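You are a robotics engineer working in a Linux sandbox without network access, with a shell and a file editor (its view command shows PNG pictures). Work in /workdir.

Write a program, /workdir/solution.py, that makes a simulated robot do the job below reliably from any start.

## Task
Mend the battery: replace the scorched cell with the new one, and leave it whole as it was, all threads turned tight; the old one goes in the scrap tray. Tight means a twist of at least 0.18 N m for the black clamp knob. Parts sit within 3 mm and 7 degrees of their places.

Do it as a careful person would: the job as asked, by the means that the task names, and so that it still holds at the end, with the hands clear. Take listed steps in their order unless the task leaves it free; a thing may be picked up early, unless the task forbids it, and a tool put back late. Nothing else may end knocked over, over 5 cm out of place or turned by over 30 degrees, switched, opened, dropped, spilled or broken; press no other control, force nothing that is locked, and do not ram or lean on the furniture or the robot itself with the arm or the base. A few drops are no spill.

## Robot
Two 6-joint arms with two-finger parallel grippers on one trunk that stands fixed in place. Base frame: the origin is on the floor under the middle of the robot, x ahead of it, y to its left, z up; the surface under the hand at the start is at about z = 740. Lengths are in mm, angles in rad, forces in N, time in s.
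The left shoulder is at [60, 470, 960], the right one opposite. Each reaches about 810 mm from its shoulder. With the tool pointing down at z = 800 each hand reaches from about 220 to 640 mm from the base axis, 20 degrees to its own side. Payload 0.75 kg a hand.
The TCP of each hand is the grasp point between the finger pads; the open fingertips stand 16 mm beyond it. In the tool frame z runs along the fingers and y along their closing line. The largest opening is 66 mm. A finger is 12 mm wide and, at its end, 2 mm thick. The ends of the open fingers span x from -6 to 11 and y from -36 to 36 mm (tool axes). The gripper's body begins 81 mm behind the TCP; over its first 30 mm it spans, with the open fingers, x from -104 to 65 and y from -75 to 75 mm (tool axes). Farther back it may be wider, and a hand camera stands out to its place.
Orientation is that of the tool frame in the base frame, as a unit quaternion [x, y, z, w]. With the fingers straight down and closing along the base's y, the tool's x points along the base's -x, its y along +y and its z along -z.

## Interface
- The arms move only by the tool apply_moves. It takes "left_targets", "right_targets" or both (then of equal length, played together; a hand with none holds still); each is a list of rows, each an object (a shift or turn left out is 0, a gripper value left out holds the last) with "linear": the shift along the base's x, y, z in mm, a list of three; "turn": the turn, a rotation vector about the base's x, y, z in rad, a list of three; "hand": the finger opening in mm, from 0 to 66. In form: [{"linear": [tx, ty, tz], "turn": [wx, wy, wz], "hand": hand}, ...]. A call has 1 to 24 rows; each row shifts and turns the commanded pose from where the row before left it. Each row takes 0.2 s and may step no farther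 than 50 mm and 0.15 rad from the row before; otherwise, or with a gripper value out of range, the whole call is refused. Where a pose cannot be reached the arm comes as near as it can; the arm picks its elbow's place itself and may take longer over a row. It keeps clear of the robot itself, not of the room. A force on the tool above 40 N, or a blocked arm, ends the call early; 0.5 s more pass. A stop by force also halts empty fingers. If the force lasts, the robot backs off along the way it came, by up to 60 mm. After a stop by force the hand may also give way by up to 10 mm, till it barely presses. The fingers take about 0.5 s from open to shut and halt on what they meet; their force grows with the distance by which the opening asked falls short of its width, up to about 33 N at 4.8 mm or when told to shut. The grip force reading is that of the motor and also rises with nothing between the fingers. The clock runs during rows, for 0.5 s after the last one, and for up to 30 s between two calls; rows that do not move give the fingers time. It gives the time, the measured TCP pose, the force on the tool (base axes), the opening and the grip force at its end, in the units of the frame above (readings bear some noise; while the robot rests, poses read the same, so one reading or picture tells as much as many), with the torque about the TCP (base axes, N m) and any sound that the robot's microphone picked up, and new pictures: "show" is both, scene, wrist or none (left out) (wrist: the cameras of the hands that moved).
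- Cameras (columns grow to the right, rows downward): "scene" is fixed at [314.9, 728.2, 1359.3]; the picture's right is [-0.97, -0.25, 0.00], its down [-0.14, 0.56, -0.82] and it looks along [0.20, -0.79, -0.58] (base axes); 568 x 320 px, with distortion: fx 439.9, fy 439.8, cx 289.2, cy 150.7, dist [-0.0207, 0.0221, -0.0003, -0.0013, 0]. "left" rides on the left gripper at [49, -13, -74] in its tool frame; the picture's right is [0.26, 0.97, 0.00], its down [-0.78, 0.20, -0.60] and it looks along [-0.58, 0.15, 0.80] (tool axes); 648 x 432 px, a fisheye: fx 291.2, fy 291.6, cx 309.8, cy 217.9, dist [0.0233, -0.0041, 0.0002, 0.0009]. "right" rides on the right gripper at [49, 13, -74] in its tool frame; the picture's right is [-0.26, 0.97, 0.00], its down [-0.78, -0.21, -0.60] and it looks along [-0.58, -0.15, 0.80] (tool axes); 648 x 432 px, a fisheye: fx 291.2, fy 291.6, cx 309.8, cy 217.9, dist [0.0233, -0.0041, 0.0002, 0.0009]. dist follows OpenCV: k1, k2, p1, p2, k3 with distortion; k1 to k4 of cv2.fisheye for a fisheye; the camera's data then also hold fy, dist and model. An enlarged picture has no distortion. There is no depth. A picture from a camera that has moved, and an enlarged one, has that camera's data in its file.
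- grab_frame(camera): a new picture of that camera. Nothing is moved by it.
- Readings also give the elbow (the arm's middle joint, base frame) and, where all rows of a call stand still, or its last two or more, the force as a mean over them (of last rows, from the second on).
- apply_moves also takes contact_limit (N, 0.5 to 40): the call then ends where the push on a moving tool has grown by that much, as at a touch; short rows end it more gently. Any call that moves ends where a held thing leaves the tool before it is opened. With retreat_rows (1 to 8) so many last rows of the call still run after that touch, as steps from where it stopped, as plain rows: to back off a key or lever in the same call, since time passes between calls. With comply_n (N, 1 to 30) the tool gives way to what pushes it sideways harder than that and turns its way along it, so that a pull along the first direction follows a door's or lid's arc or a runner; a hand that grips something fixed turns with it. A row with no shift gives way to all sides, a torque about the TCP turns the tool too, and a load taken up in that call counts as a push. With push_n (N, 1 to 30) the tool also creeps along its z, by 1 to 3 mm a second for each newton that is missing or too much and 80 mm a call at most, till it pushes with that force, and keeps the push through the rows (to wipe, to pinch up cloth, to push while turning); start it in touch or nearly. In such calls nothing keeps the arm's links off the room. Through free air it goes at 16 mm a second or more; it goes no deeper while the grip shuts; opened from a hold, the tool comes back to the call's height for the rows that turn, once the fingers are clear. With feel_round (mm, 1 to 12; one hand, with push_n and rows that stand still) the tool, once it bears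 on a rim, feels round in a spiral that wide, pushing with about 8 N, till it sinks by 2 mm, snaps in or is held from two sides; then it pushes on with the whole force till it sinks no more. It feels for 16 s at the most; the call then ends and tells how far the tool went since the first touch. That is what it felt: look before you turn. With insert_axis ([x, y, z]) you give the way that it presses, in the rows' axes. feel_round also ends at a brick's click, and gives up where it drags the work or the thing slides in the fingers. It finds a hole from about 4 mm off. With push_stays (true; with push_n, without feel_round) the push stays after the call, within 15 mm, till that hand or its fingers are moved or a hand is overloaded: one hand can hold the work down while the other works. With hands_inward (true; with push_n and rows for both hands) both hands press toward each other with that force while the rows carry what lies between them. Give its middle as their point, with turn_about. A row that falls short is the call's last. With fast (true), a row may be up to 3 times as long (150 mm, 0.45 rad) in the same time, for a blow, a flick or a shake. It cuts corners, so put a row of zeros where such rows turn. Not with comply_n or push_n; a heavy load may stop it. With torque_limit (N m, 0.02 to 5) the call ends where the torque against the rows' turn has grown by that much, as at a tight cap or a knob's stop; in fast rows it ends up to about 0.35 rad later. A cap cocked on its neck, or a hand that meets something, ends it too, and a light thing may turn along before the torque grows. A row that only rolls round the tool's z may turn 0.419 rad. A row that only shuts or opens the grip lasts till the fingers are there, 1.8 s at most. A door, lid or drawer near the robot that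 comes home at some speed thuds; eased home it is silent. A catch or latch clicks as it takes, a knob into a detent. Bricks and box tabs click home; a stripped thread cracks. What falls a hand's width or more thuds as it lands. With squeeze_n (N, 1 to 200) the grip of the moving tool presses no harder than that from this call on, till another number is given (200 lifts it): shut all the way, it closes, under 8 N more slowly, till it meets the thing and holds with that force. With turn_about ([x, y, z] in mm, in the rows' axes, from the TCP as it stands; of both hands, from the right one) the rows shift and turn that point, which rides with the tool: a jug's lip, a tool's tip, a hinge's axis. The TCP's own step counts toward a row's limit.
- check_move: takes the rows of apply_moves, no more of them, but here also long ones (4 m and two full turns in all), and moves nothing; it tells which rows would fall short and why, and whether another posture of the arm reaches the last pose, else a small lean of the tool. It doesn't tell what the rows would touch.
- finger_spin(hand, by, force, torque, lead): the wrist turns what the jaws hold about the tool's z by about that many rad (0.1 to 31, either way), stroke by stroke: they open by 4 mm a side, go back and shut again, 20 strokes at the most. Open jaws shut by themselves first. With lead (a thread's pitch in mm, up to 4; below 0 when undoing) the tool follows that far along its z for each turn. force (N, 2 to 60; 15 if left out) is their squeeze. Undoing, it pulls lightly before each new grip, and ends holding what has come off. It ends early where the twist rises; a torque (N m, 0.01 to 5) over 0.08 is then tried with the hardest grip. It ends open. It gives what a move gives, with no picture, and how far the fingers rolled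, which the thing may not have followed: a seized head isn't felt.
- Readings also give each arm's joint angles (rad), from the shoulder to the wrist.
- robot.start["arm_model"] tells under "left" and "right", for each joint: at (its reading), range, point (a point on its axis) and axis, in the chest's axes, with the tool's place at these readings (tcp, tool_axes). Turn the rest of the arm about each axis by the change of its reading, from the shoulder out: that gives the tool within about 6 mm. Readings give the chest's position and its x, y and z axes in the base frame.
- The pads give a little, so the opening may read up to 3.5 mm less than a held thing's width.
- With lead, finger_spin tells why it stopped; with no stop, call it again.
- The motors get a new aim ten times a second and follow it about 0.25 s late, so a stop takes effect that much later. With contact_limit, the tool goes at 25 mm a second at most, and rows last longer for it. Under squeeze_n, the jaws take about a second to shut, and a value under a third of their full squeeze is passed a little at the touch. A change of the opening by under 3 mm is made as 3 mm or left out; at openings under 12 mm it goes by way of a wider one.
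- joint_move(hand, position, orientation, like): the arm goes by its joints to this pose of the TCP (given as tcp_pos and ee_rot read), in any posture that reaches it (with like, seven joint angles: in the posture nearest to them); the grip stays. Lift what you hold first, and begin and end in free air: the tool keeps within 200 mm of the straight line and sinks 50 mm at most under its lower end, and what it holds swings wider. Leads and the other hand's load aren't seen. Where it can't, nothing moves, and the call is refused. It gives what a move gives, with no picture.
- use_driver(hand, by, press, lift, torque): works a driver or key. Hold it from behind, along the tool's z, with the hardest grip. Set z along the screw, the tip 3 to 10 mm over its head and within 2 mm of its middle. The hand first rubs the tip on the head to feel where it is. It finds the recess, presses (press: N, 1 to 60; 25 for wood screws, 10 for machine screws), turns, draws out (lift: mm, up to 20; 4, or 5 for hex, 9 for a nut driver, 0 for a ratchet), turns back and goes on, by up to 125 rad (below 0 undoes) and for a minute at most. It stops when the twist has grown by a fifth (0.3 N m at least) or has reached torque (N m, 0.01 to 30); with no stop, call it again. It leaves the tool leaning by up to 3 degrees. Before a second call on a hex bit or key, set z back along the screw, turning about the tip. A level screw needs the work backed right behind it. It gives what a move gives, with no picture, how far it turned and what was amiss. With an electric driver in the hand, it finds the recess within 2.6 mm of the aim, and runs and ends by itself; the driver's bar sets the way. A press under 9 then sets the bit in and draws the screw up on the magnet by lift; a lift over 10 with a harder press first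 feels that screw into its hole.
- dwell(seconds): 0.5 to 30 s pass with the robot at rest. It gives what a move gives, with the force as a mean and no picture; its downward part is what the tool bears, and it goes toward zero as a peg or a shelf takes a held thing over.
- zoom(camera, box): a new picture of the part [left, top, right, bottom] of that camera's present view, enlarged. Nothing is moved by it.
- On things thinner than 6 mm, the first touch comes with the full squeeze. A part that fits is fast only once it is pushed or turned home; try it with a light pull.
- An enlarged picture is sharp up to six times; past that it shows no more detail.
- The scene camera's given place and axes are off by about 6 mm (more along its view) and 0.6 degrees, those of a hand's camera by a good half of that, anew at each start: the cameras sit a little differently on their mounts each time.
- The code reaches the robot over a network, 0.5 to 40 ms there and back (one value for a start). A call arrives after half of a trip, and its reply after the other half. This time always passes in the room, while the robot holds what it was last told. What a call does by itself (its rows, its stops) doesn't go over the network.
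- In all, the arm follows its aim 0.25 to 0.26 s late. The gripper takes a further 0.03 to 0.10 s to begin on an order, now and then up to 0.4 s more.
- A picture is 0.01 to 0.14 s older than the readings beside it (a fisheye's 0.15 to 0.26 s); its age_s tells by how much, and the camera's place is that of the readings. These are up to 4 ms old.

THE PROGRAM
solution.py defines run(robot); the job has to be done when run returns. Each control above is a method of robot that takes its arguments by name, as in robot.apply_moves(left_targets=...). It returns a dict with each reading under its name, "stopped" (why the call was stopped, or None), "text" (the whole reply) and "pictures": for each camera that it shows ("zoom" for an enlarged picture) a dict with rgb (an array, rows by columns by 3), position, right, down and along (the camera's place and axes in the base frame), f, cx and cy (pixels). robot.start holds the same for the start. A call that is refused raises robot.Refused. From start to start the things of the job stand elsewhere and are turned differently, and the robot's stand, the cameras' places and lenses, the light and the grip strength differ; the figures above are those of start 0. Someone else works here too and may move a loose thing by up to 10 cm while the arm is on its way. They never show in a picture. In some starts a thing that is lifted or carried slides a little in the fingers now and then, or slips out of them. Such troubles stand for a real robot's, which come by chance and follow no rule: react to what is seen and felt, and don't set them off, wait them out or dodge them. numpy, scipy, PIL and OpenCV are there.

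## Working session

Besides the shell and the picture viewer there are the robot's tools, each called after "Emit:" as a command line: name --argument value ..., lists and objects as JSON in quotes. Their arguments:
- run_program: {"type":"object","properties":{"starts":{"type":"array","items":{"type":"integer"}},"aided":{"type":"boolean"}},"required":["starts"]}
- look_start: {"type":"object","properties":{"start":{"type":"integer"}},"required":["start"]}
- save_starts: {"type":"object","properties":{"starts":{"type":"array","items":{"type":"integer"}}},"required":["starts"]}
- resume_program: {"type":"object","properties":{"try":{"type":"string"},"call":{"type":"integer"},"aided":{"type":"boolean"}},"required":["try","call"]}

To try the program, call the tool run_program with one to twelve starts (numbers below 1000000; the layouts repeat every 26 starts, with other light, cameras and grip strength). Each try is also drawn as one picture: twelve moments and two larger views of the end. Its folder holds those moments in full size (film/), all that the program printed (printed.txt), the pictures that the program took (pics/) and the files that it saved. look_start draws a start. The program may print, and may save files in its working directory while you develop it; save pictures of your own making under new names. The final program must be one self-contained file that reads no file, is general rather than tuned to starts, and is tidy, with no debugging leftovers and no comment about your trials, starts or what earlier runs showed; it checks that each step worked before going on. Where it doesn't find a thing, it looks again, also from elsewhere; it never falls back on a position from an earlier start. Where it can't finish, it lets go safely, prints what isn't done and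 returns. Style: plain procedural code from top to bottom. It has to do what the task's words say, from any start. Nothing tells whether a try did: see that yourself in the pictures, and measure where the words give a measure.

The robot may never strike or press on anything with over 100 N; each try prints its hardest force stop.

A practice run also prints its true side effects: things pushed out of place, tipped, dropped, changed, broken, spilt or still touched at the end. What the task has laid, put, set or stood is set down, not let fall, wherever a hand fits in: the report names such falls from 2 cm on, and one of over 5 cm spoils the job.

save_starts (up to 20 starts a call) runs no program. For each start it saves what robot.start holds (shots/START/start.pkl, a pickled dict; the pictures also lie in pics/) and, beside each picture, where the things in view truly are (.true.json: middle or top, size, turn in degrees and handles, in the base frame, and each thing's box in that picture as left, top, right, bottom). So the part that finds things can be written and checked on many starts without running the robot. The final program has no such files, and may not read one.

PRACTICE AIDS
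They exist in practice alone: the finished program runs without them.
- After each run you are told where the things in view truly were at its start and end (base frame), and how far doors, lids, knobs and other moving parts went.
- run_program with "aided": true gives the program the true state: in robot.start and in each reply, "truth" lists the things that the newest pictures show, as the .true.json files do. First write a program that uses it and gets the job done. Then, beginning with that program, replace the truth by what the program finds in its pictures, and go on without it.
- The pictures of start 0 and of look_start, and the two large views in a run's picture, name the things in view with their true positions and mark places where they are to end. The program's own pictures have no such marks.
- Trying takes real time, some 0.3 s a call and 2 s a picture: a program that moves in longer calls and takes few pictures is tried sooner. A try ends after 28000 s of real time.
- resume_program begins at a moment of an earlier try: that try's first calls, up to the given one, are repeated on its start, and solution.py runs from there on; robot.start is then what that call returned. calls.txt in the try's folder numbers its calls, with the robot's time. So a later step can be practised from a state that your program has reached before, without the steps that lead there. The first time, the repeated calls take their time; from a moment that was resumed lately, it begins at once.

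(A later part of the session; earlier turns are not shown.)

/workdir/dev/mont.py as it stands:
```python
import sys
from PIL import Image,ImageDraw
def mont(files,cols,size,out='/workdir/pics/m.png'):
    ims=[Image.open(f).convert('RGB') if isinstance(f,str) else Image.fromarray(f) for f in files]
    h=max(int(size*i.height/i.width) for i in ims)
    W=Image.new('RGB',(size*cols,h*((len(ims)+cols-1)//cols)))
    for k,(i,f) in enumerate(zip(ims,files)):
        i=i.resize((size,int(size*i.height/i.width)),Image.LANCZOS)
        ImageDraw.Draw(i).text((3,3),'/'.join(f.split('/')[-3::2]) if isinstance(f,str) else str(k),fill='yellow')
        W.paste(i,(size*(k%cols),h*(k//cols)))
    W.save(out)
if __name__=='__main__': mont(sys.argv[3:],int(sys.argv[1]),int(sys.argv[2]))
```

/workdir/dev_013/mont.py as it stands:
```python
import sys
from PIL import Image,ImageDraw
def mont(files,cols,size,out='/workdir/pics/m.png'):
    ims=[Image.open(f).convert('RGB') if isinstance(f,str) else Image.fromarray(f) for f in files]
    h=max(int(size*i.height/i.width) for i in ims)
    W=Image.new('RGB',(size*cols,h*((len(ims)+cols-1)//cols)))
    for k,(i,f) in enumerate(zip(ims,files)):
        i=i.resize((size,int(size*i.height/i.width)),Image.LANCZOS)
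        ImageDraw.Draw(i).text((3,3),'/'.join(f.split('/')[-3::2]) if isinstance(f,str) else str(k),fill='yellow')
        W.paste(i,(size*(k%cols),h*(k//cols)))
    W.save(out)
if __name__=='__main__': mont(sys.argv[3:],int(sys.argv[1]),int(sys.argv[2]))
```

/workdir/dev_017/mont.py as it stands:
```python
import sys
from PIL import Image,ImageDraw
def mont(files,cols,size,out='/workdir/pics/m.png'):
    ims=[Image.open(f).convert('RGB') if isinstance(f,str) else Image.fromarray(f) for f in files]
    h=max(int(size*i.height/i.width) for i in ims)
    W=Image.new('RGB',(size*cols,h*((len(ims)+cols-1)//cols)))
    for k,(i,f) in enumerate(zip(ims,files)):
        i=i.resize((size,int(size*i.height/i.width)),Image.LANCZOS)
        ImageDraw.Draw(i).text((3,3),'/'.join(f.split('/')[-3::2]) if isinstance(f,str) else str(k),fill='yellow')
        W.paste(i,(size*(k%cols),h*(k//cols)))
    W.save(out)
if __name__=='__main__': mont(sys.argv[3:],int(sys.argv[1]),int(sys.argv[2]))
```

View /workdir/runs/018_start37/film.png

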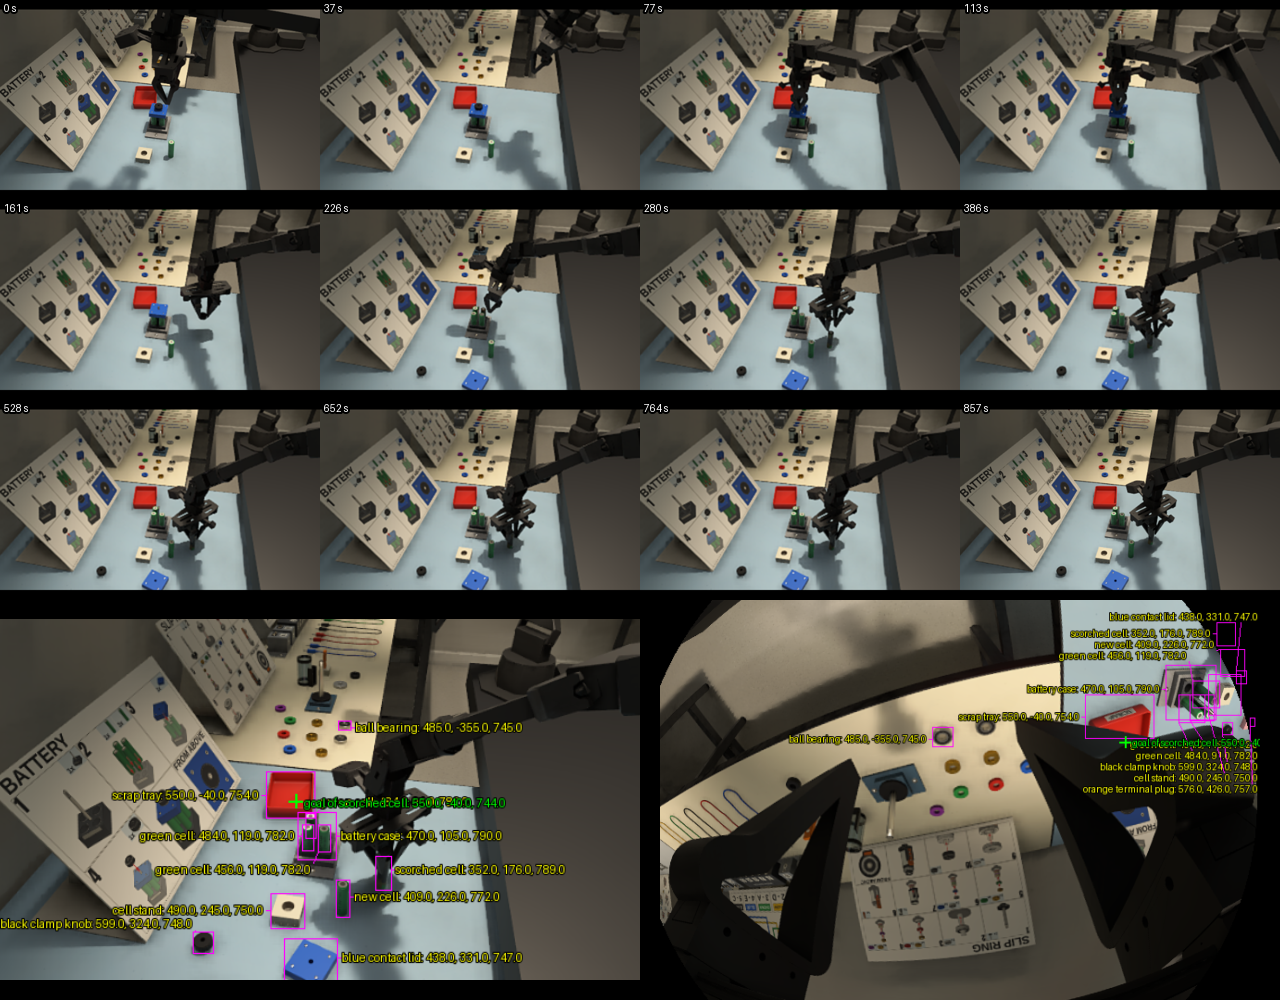

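```bash
cd /workdir && cat dev/show.py dev/fish.py dev/lay.py; dev/lg 018:39 '>> survey' 30 '^       st|^     error|^  sight_battery|go_exactly|rise|let_go|lower|close_on'; python3 dev/show.py 018:39 n194 n201 s193 s200
```

```text
"""show.py run k1 k2 ... : overlays of fits"""
import sys,pickle,glob
sys.path.insert(0,'/workdir/dev')
exec(''.join(open(f).read() for f in sorted(glob.glob('/workdir/dev/p[0-6]_*.py'))))
from mont import mont
np.set_printoptions(precision=2,suppress=True,linewidth=200)
def loadrun(r): return pickle.load(open(glob.glob(f'/workdir/runs/{r.replace(":","_start")}/dbg.pkl')[0],'rb'))
def picture(D,n,blind=None):
    p=dict(D['snaps'][n]);p['rgb']=cv2.imdecode(p['png'],1);p['n']=n
    p['tone']=cv2.GaussianBlur((255*((p['rgb']+8.)/263)**0.6).astype(np.float32),(0,0),0.8)
    sh=p['rgb'].shape[:2]
    p['blind']=np.zeros(sh,bool) if blind is None else np.unpackbits(blind)[:sh[0]*sh[1]].reshape(sh)>0
    return p
def overlay(pic,shape,guess,T,text=''):
    im=(255*(pic['rgb']/255.)**0.6).astype(np.uint8);im[pic['blind'],0]=np.minimum(im[pic['blind'],0],220)+25
    for TT,col in((guess,(255,0,255)),(T,(255,255,0))):
        if TT is None: continue
        for u in edge_points(pic,shape,TT,max(1.5,7*TT[2,3]/pic['f'])*(2 if TT is guess else 1))[1]: cv2.circle(im,tuple(np.round(u*16).astype(int)),10,col,-1,cv2.LINE_AA,4)
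    cv2.putText(im,text,(30,20),0,.6,(255,0,0),2);return im
if __name__=='__main__':
    ims=[];size=560
    for a in sys.argv[1:]:
        if ':' in a: D=loadrun(a);continue
        if a[0]=='s': size=int(a[1:]);continue
        if a[0]=='n': ims.append(overlay(picture(D,int(a[1:])),None,None,None,a));continue
        f=D['fits'][int(a)];ims.append(overlay(picture(D,f['n'],f['blind']),f['shape'],f['guess'],f['T'],f"{a} call {f['n']} {f['name']} {f['s']:.2f}"))
    mont(ims,min(len(ims),1700//size),size)
from show import *
sys.path.insert(0,'/workdir')
from tr import things
def wide(s,h):
    d=pickle.load(open(f'/workdir/shots/{s}/start.pkl','rb'));p=d['pictures'][h]
    K=np.array([[p['f'],0,p['cx']],[0,p.get('fy',p['f']),p['cy']],[0,0,1.]]);P=np.array([[277.8,0,323.4],[0,277.8,362.5],[0,0,1]])
    m=cv2.fisheye.initUndistortRectifyMap(K,np.array(p['dist'],float),np.eye(3),P,(648,648),cv2.CV_32FC1)
    rgb=cv2.remap(np.asarray(p['rgb']),*m,cv2.INTER_LINEAR)
    class R: 
        start=d
        def zoom(self,**k): return dict(pictures=dict(zoom=dict(rgb=rgb,f=277.8,cx=323.4,cy=362.5)))
    STATE.update(robot=R(),now=d);set_up_arm(h);sl=time.sleep;time.sleep=lambda t:0
    return snap(h,WIDE)
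if __name__=='__main__':
    d=pickle.load(open(f'/workdir/shots/0/start.pkl','rb'));print(d['pictures']['left'].keys())
    print([(np.round(pickle.load(open(f'/workdir/shots/{s}/start.pkl','rb'))[h+'_tcp_pos']).astype(int).tolist()) for s in range(0,26,2) for h in HANDS])
    out={}
    for s in range(28):
        T=things(s)
        for h in HANDS:
            p=wide(s,h);im=cv2.GaussianBlur(p['rgb'].astype(np.float32),(0,0),1)+4
            def col(P):
                q=carry(inv(p['pose']),P);u=project(p,q).round().astype(int);ok=(u>=0).all(1)&(u<648).all(1)&(q[:,2]>5);u=u[ok];u=u[~p['blind'][u[:,1],u[:,0]]];return im[u[:,1],u[:,0]]
            z=MAP[(MAP[...,0]>200)&(MAP[...,0]<600)&(abs(MAP[...,1]-100)<300)];c=col(z);w=np.median(c,0);out.setdefault('white',[]).append(w)
            feat=lambda c:np.c_[np.log(c/w)[:,0]-np.log(c/w)[:,1],np.log(c/w)[:,2]-np.log(c/w)[:,1],np.log(c/w).max(1)]
            for t in T:
                key={'new cell':lambda f:-f[:,0]-f[:,1],'scrap tray':lambda f:f[:,0],'blue contact lid':lambda f:f[:,1]-f[:,0],'black clamp knob':lambda f:-f[:,2]}.get(t['name'])
                if not key: continue
                g=np.array(list(product(range(-24,25,2),range(-24,25,2),[0])))+t['centre'];c=col(g)
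                if len(c)<600: continue
                f=feat(c);out.setdefault(t['name'],[]).append(np.median(f[np.argsort(-key(f))[:100]],0))
    for k,v in out.items(): print(k,len(v),np.percentile(v,[0,10,50,90,100],axis=0).T)
import sys;sys.path.insert(0,'/workdir')
from tr import things
import numpy as np
def layout(s):
    T=things(s);o={}
    for t in T:
        if t['name'] in('battery case','new cell','scrap tray','cell stand'): o[t['name'].split()[-1]]=(*t['centre'][:2],t['yaw'])
        if t['name']=='leaflet' and -60<t['centre'][1]<330: o['leaflet']=(*t['centre'][:2],t['yaw'])
    return o
if __name__=='__main__':
  for s in range(26):
    o=layout(s);d=lambda p:'%d/%d'%(np.hypot(p[0]-60,p[1]-470),np.hypot(p[0]-60,p[1]+470))
    print(s,' '.join('%s(%d,%d%s)%s'%(k[:4],*o[k][:2],',%d'%o[k][2] if k in('tray','leaflet') else '',d(o[k]) if k!='leaflet' else '') for k in('case','cell','tray','leaflet') if k in o))
>> survey ['left'] call 10 t 8.8 real 24
 fit 12 6 fingers 0.95 [0.02 -0.03 -0.1 ] [-0.01 -0.01 0.02]
 fit 13 7 battery 0.86 [0.12 -3.54 0.15] [0.1 0.38 0.04]
 fit 13 8 battery 0.86 [-0.01 0.01 0.01] [0. -0. 0.]
 take_bearings [] 12+1 -> [-188.9 124.6 287.6] ax [19.9 -3.8] yaw -10.0 F [3.6, -4.4, 0.4] Mz -0.09 w 66.1 lead [7 -20 -4 -6 7 2]
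 spot ['new cell'] 14+0 -> False [-188.9 124.6 287.6] ax [19.9 -3.8] yaw -10.0 F [3.6, -4.4, 0.4] Mz -0.09 w 66.1 lead [7 -20 -4 -6 7 2]
 spot ['tray'] 14+0 -> True [-188.9 124.6 287.6] ax [19.9 -3.8] yaw -10.0 F [3.6, -4.4, 0.4] Mz -0.09 w 66.1 lead [7 -20 -4 -6 7 2]
 at [435.29 -84.5 740. ] 102
 fit 16 9 fingers 0.95 [0.05 -0.07 -0.17] [0. -0.01 0.01]
 fit 17 10 battery 0.9 [16.73 1.78 -0.08] [0.21 0.18 0.12]
 fit 17 11 battery 0.9 [-0.01 0. 0.01] [0. -0. 0.]
 take_bearings [] 16+1 -> [-187.4 -5.1 289.6] ax [19.2 -5.1] yaw -14.4 F [-1.6, 6.5, -2.1] Mz 0.05 w 66.1 lead [4 -9 -16 -2 -2 -5]
 fit 19 12 cell 0.9 [7.57 -0.68 -4.04] [-0.62 -1.28 0. ]
 spot ['new cell'] 18+1 -> True [-187.4 -5.1 289.6] ax [19.2 -5.1] yaw -14.4 F [-1.6, 6.5, -2.1] Mz 0.05 w 66.1 lead [4 -9 -16 -2 -2 -5]
 at [518.74 10.6 740. ] 0
 fit 21 13 fingers 0.95 [0.05 -0.07 -0.2 ] [-0. -0.02 0.01]
 fit 22 14 battery 0.92 [15.02 9.64 -0.05] [0.31 0.27 0.87]
 fit 22 15 battery 0.91 [-0.01 -0. 0.01] [-0. 0. -0.]
 take_bearings [] 21+1 -> [-167.9 -128.9 289. ] ax [19.2 -6.5] yaw -17.7 F [-4.2, 10.2, -3.4] Mz 0.07 w 66.1 lead [7 -2 -37 0 15 -10]
>> remove_knob ['left'] call 23 t 20.8 real 61
 travel [39] 23+1 -> [1.2 -4.6 150.9] ax [0.5 -0.1] yaw -165.1 F [-6.2, 5.8, 0.5] Mz 0.1 w 38.9 lead [-4 -29 24 2 -17 -2]
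 fit 25 16 battery 0.33 [-2.51 8.19 2.35] [1.3 1. -0.16]
 fit 25 17 battery 0.68 [-15.82 10.6 -3.67] [-1.93 4.22 -0.67]
 fit 29 18 battery 0.6 [-5.41 -1.96 -0.02] [-0.69 0.21 -0.77]
 fit 29 19 knob 0.74 [-7.64 -0.42 -1.44] [0.18 -0.25 0. ]
 knob_height [] 28+1 -> 7.3 [4.1 2.1 124.1] ax [0.5 -0.1] yaw -164.2 F [0.5, 1.9, -1.0] Mz -0.06 w 38.9 lead [7 -23 -18 -1 2 5]
!! Trouble: the fingers don't hold the knob
>> recover ['left'] call 31 t 36.9 real 80
>> remove_knob ['left'] call 33 t 40.9 real 84
 travel [39] 33+1 -> [3. -2.4 156.9] ax [0.4 0.1] yaw -165.2 F [2.9, -3.1, 1.6] Mz 0.02 w 38.6 lead [-1 -21 3 2 -4 2]
```

View /workdir/runs/018_start39/film.png

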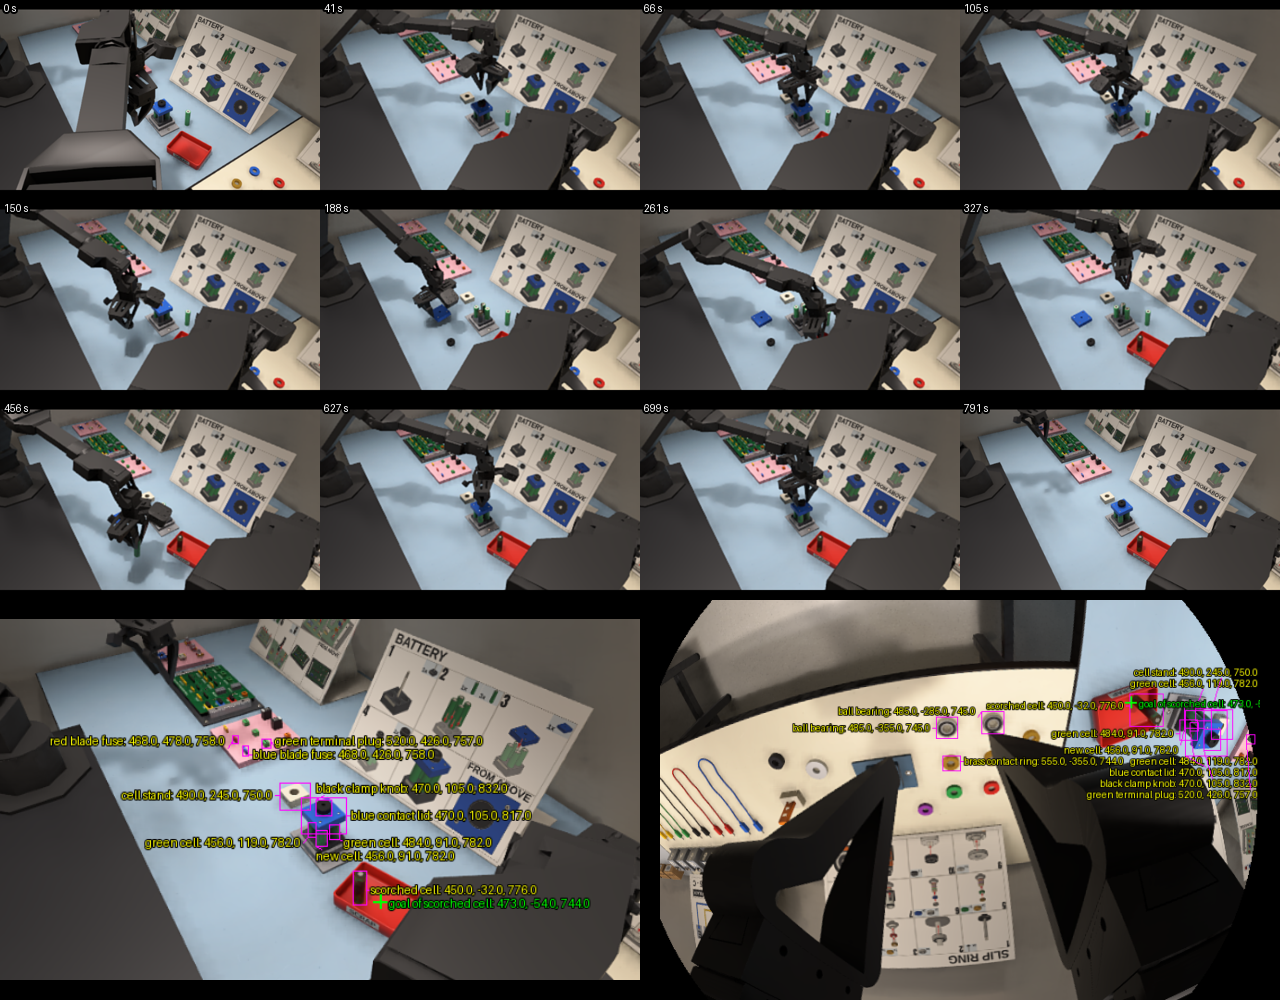

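```bash
cd /workdir && dev/lg 018:39 '>> find_battery' 75 '^       st|go_exactly|rise|let_go|lower|close_on|fingers|spot|travel' | cut -c1-120 | sed -n '1,8p;14,45p'; python3 dev/show.py 018:39 17 18 19 20 s420
```

```text
>> find_battery [] call 0 t 0.0 real 0
 fit 10 3 battery 0.44 [5.61 5.46 2.42] [3.13 -2.22 5.06]
 fit 10 4 battery 0.36 [4.31 -1.97 2.77] [-0.34 -3.4 1.59]
 fit 10 5 battery 0.87 [2.57 1.03 -1.3 ] [1.84 -0.91 4.31]
 battery [453.14 77.96 740. ]
>> survey ['left'] call 10 t 8.8 real 24
 fit 13 7 battery 0.86 [0.12 -3.54 0.15] [0.1 0.38 0.04]
 fit 13 8 battery 0.86 [-0.01 0.01 0.01] [0. -0. 0.]
 take_bearings [] 16+1 -> [-187.4 -5.1 289.6] ax [19.2 -5.1] yaw -14.4 F [-1.6, 6.5, -2.1] Mz 0.05 w 66.1 lead [4 -9 -16
 error [-15.11 -11.7 -1.58] [-5.68 -0.48 -0.34] grip [0. 0. 0.] [0. 0.]
 fit 19 12 cell 0.9 [7.57 -0.68 -4.04] [-0.62 -1.28 0. ]
 at [518.74 10.6 740. ] 0
 fit 22 14 battery 0.92 [15.02 9.64 -0.05] [0.31 0.27 0.87]
 fit 22 15 battery 0.91 [-0.01 -0. 0.01] [-0. 0. -0.]
 take_bearings [] 21+1 -> [-167.9 -128.9 289. ] ax [19.2 -6.5] yaw -17.7 F [-4.2, 10.2, -3.4] Mz 0.07 w 66.1 lead [7 -2 
 error [-20.99 -29.95 -1.62] [-5.64 -0.84 -1.23] grip [0. 0. 0.] [0. 0.]
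>> remove_knob ['left'] call 23 t 20.8 real 61
 fit 25 16 battery 0.33 [-2.51 8.19 2.35] [1.3 1. -0.16]
 fit 25 17 battery 0.68 [-15.82 10.6 -3.67] [-1.93 4.22 -0.67]
 sight_battery [] 24+1 -> [5.9 -20.3 154.8] ax [4.7 1.8] yaw -164.4 F [-6.2, 5.8, 0.5] Mz 0.1 w 38.9 lead [-4 -29 24 2 -
 error [-8.48 -40.49 2.29] [-1.67 -3.28 -0.71] grip [0. 0. 0.] [0. 0.]
 fit 29 18 battery 0.6 [-5.41 -1.96 -0.02] [-0.69 0.21 -0.77]
 sight_battery [] 28+1 -> [4.1 2.1 124.1] ax [0.5 -0.1] yaw -164.2 F [0.5, 1.9, -1.0] Mz -0.06 w 38.9 lead [7 -23 -18 -1
 error [-4.58 -37.44 2.36] [-0.96 -3.11 0.05] grip [0. 0. 0.] [0. 0.]
 fit 29 19 knob 0.74 [-7.64 -0.42 -1.44] [0.18 -0.25 0. ]
 knob_height [] 28+1 -> 7.3 [4.1 2.1 124.1] ax [0.5 -0.1] yaw -164.2 F [0.5, 1.9, -1.0] Mz -0.06 w 38.9 lead [7 -23 -18 
>> recover ['left'] call 31 t 36.9 real 80
>> remove_knob ['left'] call 33 t 40.9 real 84
 fit 35 20 battery 0.66 [2.91 0.33 -0.07] [0.69 -2.08 0.62]
 sight_battery [] 34+1 -> [5.8 -0.9 156.8] ax [-1.7 -0.6] yaw -165.8 F [2.9, -3.1, 1.6] Mz 0.02 w 38.6 lead [-1 -21 3 2 
 error [-3.04 -34.67 2.34] [-2.67 -1.71 -0.52] grip [0. 0. 0.] [0. 0.]
 fit 38 21 battery 0.66 [-0.46 -0.47 1.64] [-0.12 -0.83 -0.66]
 sight_battery [] 37+1 -> [2.9 -0.2 133.8] ax [0.1 -0.6] yaw -164.5 F [1.5, -1.6, 1.6] Mz 0.06 w 38.6 lead [-5 -17 -5 -1
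 error [-1.14 -33.2 0.67] [-3.01 -0.96 0.17] grip [0. 0. 0.] [0. 0.]
 fit 38 22 knob 0.84 [-2.56 0.13 -6.74] [-0.05 -0.29 0. ]
 knob_height [] 37+1 -> 3.64 [2.9 -0.2 133.8] ax [0.1 -0.6] yaw -164.5 F [1.5, -1.6, 1.6] Mz 0.06 w 38.6 lead [-5 -17 -5
 roll [4.5, 0.41] 41+1 -> [0.5 -4.2 112.6] ax [-0.1 0.1] yaw -268.7 F [-3.0, 3.1, 0.8] Mz -0.09 w 25.8 lead [-2 -12 -5 -
 roll [-4.5] 43+1 -> [-2.1 -2.2 107.6] ax [-0.9 0.7] yaw -164.9 F [-6.6, 4.6, -0.6] Mz 0.04 w 38.9 lead [-2 -18 -11 -1 -
 stroke [4.5] 33+11 -> (False, 0.09) [-2.1 -2.2 107.6] ax [-0.9 0.7] yaw -164.9 F [-6.6, 4.6, -0.6] Mz 0.04 w 38.9 lead 
 fit 45 23 battery 0.78 [-1.11 -0.39 -0.4 ] [-0.12 -1.76 0.3 ]
```

View /workdir/pics/m.png

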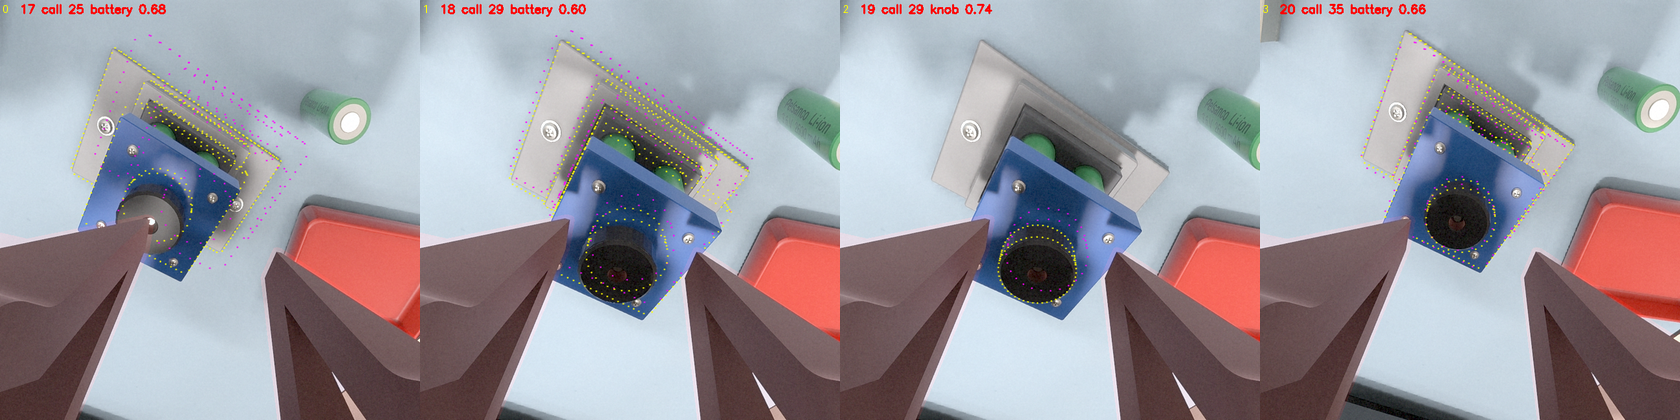

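```bash
cd /workdir && for s in 27 29 34 38; do echo == $s; grep -v '^$' runs/018_start$s/printed.txt | grep -Ev '^       st|^     error|^  sight_battery' | grep -B7 -A16 -m1 '!! Trouble' | sed 's/  */ /g;s/\[ /[/g' | cut -c1-125; done
```

```text
== 27
 go_exactly [1.2, 2] 127+3 -> [-0.5 0.5 103.6] ax [0.2 -0.3] yaw -0.3 F [3.7, -4.3, 1.0] Mz 0.04 w 66.0 lead [-2 -32 18 2 -14
 go_exactly [0.8, 1] 130+7 -> [0.4 -0.1 89.5] ax [0.1 -0.2] yaw -0.4 F [-5.8, 5.2, -0.7] Mz -0.07 w 66.0 lead [5 -13 -25 3 7 
 close_on ['lid'] 137+1 -> [0.6 -0.9 92.7] ax [-0. -0.2] yaw -0.4 F [-9.1, 9.5, -0.8] Mz -0.07 w 55.5 lead [5 -20 -2 1 -11 6]
 rise [9] 138+2 -> [0.3 -0.7 80.8] ax [-0.8 0.6] yaw 0.1 F [9.6, -10.7, -2.3] Mz 0.09 w 55.5 lead [-5 -48 6 3 -11 -8]
 fit 141 51 lid 0.91 [0.22 0. 3.39] [-0.24 0.07 -0.69]
 fit 141 52 battery 0.87 [-0.21 0.9 -1.4 ] [0.33 -1.27 -0.02]
 # 142 apply_moves stopped in row 8 (left hand): the held thing left the tool; the commanded pose is now the measured one []
!! Trouble: the left arm was stopped: stopped in row 8 (left hand): the held thing left the tool; the commanded pose is now t
>> recover ['left'] call 142 t 199.5 real 368
 rise [40] 143+1 -> [5.5 -1.7 170.9] ax [2.1 -3.6] yaw -0.1 F [0.7, -0.5, -2.8] Mz 0.01 w 8.0 lead [2 -38 26 -4 -18 3]
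>> remove_lid ['left'] call 144 t 202.9 real 371
>> scrap_cell ['left'] call 144 t 202.9 real 371
>> remove_cell ['left'] call 144 t 202.9 real 371
>> find_scorched ['left'] call 144 t 202.9 real 371
 travel [66] 144+2 -> [-42.4 11.6 128.4] ax [14.5 -4.1] yaw -14.4 F [0.9, 0.0, 1.9] Mz -0.07 w 65.8 lead [3 -14 -3 -6 -2 3]
 fit 147 53 battery 0.83 [2.29 -1.39 1.4 ] [0.09 0.85 -0.22]
 travel [30] 147+1 -> [-13.1 -12.9 126.5] ax [11.8 9.1] yaw 44.9 F [-2.2, 2.4, 0.5] Mz 0.0 w 29.8 lead [3 -14 -7 -3 -3 6]
 fit 149 54 battery 0.77 [-1.39 0.68 2.69] [0. 0.11 0.49]
 go_exactly [2, 3] 149+1 -> [-13.5 -14.1 102.6] ax [11.2 9.4] yaw 45.0 F [-3.0, 3.1, 1.2] Mz -0.06 w 29.8 lead [5 -3 -25 -4 1
 fit 151 55 battery 0.73 [0.14 0.07 -0.46] [-0.06 0.23 0.21]
 go_exactly [1, 3] 151+4 -> [-14.5 -13.2 92.3] ax [10.7 10.5] yaw 45.1 F [-3.6, 4.7, -0.8] Mz 0.0 w 29.8 lead [-5 -29 -4 -2 -
 go_exactly [1, 3] 155+3 -> [-14.5 -14. 74.3] ax [11. 10.] yaw 45.2 F [-3.5, 3.6, 0.4] Mz 0.06 w 29.8 lead [-6 -5 -30 -3 10 -
 go_exactly [0.7, 1.5] 158+8 -> [-13.9 -13.6 62.7] ax [10.7 10.4] yaw 45.3 F [-4.5, 5.4, -0.5] Mz 0.0 w 29.8 lead [3 -15 -27 
 close_on ['old cell'] 166+1 -> [-13.5 -14.1 65.7] ax [10.7 10.4] yaw 45.5 F [-3.8, 5.7, -0.3] Mz 0.02 w 17.0 lead [3 -18 -11
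== 29
 go_exactly [2.6, 7.0] 230+2 -> [-75.8 138.5 53.7] ax [-0.8 0.6] yaw -17.8 F [-4.8, 1.5, 1.1] Mz 0.06 w 66.1 lead [-7 -10 -12
 fit 233 67 lid 0.98 [0.06 -0.18 0.13] [0.01 0.04 0.06]
 go_exactly [1.4, 3.0] 233+2 -> [-75.5 139.7 31.7] ax [-0.6 0.3] yaw -16.7 F [-4.0, 3.0, 2.2] Mz -0.08 w 66.1 lead [7 -6 -13 
 fit 236 68 lid 0.93 [-0.03 0.22 -0.01] [0.06 -0.27 0.13]
 go_exactly [0.8, 1.0] 236+7 -> [-76.7 139.5 18.7] ax [-0.9 0.6] yaw -17.5 F [-1.3, 1.6, -2.0] Mz -0.06 w 66.1 lead [4 -21 -7
 close_on ['lid'] 243+1 -> [-76.5 138.7 18.9] ax [-1. 0.3] yaw -17.4 F [0.9, -1.2, 0.5] Mz -0.08 w 55.4 lead [5 -21 -6 -4 -1 
 # 245 apply_moves stopped in row 5 (left hand): the held thing left the tool; the commanded pose is now the measured one []
!! Trouble: the left arm was stopped: stopped in row 5 (left hand): the held thing left the tool; the commanded pose is now t
>> recover ['left'] call 245 t 343.1 real 545
 rise [40] 246+1 -> [-73.7 137. 77.2] ax [-0.9 0.3] yaw -17.1 F [0.2, 0.3, -3.3] Mz -0.06 w 8.1 lead [0 -18 -3 -7 -5 3]
>> fit_lid ['left'] call 247 t 346.7 real 548
>> fetch ['lid', 'left'] call 247 t 346.7 real 548
>> pick_up ['left', 'lid', np.float64(0.0), 0] call 247 t 346.7 real 548
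 travel [66] 247+2 -> [-73.7 138. 81.8] ax [0.4 -0.3] yaw 0.1 F [2.1, -1.9, -0.5] Mz 0.0 w 65.8 lead [1 -16 -2 0 1 -2]
 fit 250 69 lid 0.3 [0.79 -0.17 -2.01] [-0.04 -0.11 1.54]
 rise [30] 250+1 -> [-73.6 137.6 107.9] ax [-0.3 -0.1] yaw 0.0 F [0.0, -0.5, -3.8] Mz 0.02 w 65.8 lead [2 -31 -13 -3 -1 3]
>> find ['left', 'lid'] call 251 t 352.0 real 554
 travel [] 251+1 -> [-116.2 162.9 170.1] ax [12.7 -8. ] yaw -33.0 F [3.6, -3.7, -0.2] Mz 0.08 w 65.8 lead [-8 -19 -2 8 -1 -13
 fit 254 70 lid 0.91 [0.52 -0.16 -3.04] [0.83 0.16 -0.29]
 spot ['lid'] 253+1 -> True [-116.2 162.9 170.1] ax [12.7 -8. ] yaw -33.0 F [3.6, -3.7, -0.2] Mz 0.08 w 65.8 lead [-8 -19 -2 
 at [394. 253.11 740. ] 71
>> pick_up ['left', 'lid', np.float64(251.39), 0] call 254 t 354.4 real 562
 travel [66] 254+1 -> [-77.9 141.6 83.4] ax [0.4 -0.4] yaw -108.2 F [-2.2, 0.9, 0.7] Mz 0.06 w 65.8 lead [3 -11 -5 -1 -2 -3]
 fit 256 71 lid 0.99 [-1.08 -0.52 -1.31] [-0.02 -1.16 0.16]
== 34
 go_exactly [1.4, 3.0] 269+2 -> [-17.8 226.1 32.3] ax [0.4 0. ] yaw -24.9 F [-6.9, 2.1, 1.2] Mz 0.07 w 66.1 lead [-4 -5 -19 4
 fit 272 79 lid 0.93 [0.18 0.23 0.13] [0.14 0.01 -0.05]
 go_exactly [0.8, 1.0] 272+6 -> [-18.8 226.8 18.8] ax [0.3 0. ] yaw -24.9 F [4.0, -1.7, -1.0] Mz 0.05 w 66.1 lead [-4 -19 -5 
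 close_on ['lid'] 278+1 -> [-19.1 226.5 18.8] ax [0.3 -0.1] yaw -25.0 F [2.9, -1.1, -0.1] Mz 0.03 w 55.4 lead [-4 -18 -6 1 3 
 rise [15] 279+1 -> [-20. 226.7 13.2] ax [0.2 -0.2] yaw -24.9 F [1.6, -0.5, -4.3] Mz 0.08 w 55.4 lead [-4 -34 -11 3 6 1]
 fit 281 80 lid 0.92 [0.08 -0.02 -0.03] [0.55 -0.48 -0.02]
 # 282 apply_moves stopped in row 4 (left hand): the held thing left the tool; the commanded pose is now the measured one []
!! Trouble: the left arm was stopped: stopped in row 4 (left hand): the held thing left the tool; the commanded pose is now t
>> recover ['left'] call 282 t 387.7 real 612
 rise [40] 283+1 -> [-22.3 228.3 133.1] ax [-0.4 0.3] yaw -24.7 F [1.9, -0.1, -3.1] Mz -0.07 w 8.1 lead [1 -18 -4 1 8 -2]
>> fit_lid ['left'] call 284 t 391.5 real 615
>> fetch ['lid', 'left'] call 284 t 391.5 real 615
>> pick_up ['left', 'lid', np.float64(0.0), 0] call 284 t 391.5 real 615
 travel [66] 284+2 -> [-26. 228.1 85.3] ax [0.8 -0.3] yaw 0.0 F [-2.0, 0.3, 1.6] Mz 0.01 w 66.1 lead [-1 -8 -3 0 0 -2]
 fit 287 81 lid 0.28 [4.12 -9.47 -2.98] [0. 0. -3.06]
 rise [30] 287+1 -> [-22.2 227.1 118.9] ax [1.2 -0.4] yaw -0.1 F [-0.4, -0.3, -3.0] Mz 0.02 w 66.1 lead [-1 -34 -13 1 0 -1]
>> find ['left', 'lid'] call 288 t 397.3 real 622
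 travel [] 288+1 -> [-75.2 243.3 166.2] ax [14. -4.5] yaw -17.8 F [5.7, -2.8, -1.2] Mz 0.04 w 66.1 lead [-4 -23 -12 3 8 -6]
 fit 291 82 lid 0.95 [0.23 1.37 0.9 ] [-0.43 0.16 -0.15]
 spot ['lid'] 290+1 -> True [-75.2 243.3 166.2] ax [14. -4.5] yaw -17.8 F [5.7, -2.8, -1.2] Mz 0.04 w 66.1 lead [-4 -23 -12 3
 at [491.23 329.02 740. ] 66
>> pick_up ['left', 'lid', np.float64(336.06), 0] call 291 t 399.3 real 629
 travel [66] 291+1 -> [-26.6 227.4 82.3] ax [0.2 -0.1] yaw -23.3 F [-3.5, 1.8, 1.9] Mz 0.06 w 66.1 lead [2 -10 -14 -1 1 -8]
 fit 293 83 lid 0.99 [-1.41 1.97 -0.64] [1.13 -0.2 0.19]
== 38
 rise [9] 153+1 -> [4.4 -3.7 90.2] ax [-0.8 0.7] yaw -0.0 F [-5.2, 3.0, -1.7] Mz 0.06 w 55.6 lead [-4 -39 7 0 -17 -6]
 fit 155 43 lid 0.92 [0.62 0.03 0.14] [-0.18 -0.1 -0.03]
 fit 155 44 battery 0.8 [0.75 -0.27 -0.49] [1.11 0.82 0.44]
 rise [28] 155+2 -> [0.4 -0.3 114.8] ax [-2.7 2.5] yaw -0.5 F [2.6, -1.7, -3.0] Mz -0.09 w 55.6 lead [4 -49 -9 2 -1 2]
>> put_aside ['left', 'left'] call 157 t 220.5 real 359
 travel [] 157+1 -> [-82.3 176.4 85.9] ax [-0.9 0.5] yaw -26.0 F [0.5, -0.8, 1.5] Mz 0.05 w 55.6 lead [-2 -2 -11 -2 4 -1]
 # 160 apply_moves stopped in row 6 (left hand): the held thing left the tool; the commanded pose is now the measured one []
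!! Trouble: the left arm was stopped: stopped in row 6 (left hand): the held thing left the tool; the commanded pose is now t
>> recover ['left'] call 160 t 226.6 real 370
 rise [40] 161+1 -> [-79.4 176.9 92.2] ax [1.2 -0.5] yaw -25.9 F [0.5, -0.3, -3.3] Mz -0.03 w 8.0 lead [0 -20 -5 2 2 -3]
>> remove_lid ['left'] call 162 t 230.3 real 373
>> scrap_cell ['left'] call 162 t 230.3 real 373
>> remove_cell ['left'] call 162 t 230.3 real 373
>> find_scorched ['left'] call 162 t 230.3 real 373
 travel [66] 162+2 -> [-44.8 3.5 131.5] ax [15.3 -2.7] yaw -8.1 F [0.8, -1.7, 1.9] Mz 0.08 w 65.6 lead [-4 -9 -1 -1 -1 -4]
 fit 165 45 battery 0.84 [1.07 1.76 1.79] [-0.53 -0.99 0.35]
 travel [30] 165+1 -> [-16.5 -15.1 125.5] ax [7.2 7.2] yaw 44.4 F [-9.8, 8.0, -0.8] Mz -0.13 w 29.6 lead [-5 -11 -16 1 1 5]
 fit 167 46 battery 0.82 [-1. 0.17 -0.53] [-0.14 -0.04 -0.29]
 go_exactly [2, 3] 167+1 -> [-15.1 -13.9 102. ] ax [7.1 7.2] yaw 44.8 F [3.6, -4.3, 2.1] Mz -0.08 w 29.6 lead [-6 -16 -10 1 1
 fit 169 47 battery 0.78 [-0.28 -0.04 -0.03] [-0.01 0.23 -0.08]
 go_exactly [1, 3] 169+2 -> [-13.7 -14.1 92.4] ax [7.4 7.1] yaw 45.4 F [-2.3, 4.2, 1.5] Mz -0.05 w 29.6 lead [6 -10 -10 -1 0 
 go_exactly [1, 3] 171+3 -> [-13.8 -13.5 75. ] ax [7. 7.3] yaw 45.6 F [-3.1, 3.4, 1.2] Mz -0.09 w 29.6 lead [7 -15 -12 -2 -1 
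 go_exactly [0.7, 1.5] 174+3 -> [-13.6 -14.3 65.3] ax [7.2 7.1] yaw 45.5 F [4.5, -4.2, 0.5] Mz 0.1 w 29.6 lead [-6 -28 12 -3 
 close_on ['old cell'] 177+1 -> [-13.8 -14. 65.2] ax [7.2 7.2] yaw 45.5 F [-0.2, -0.6, 0.9] Mz 0.05 w 17.0 lead [-6 -28 12 -2
```

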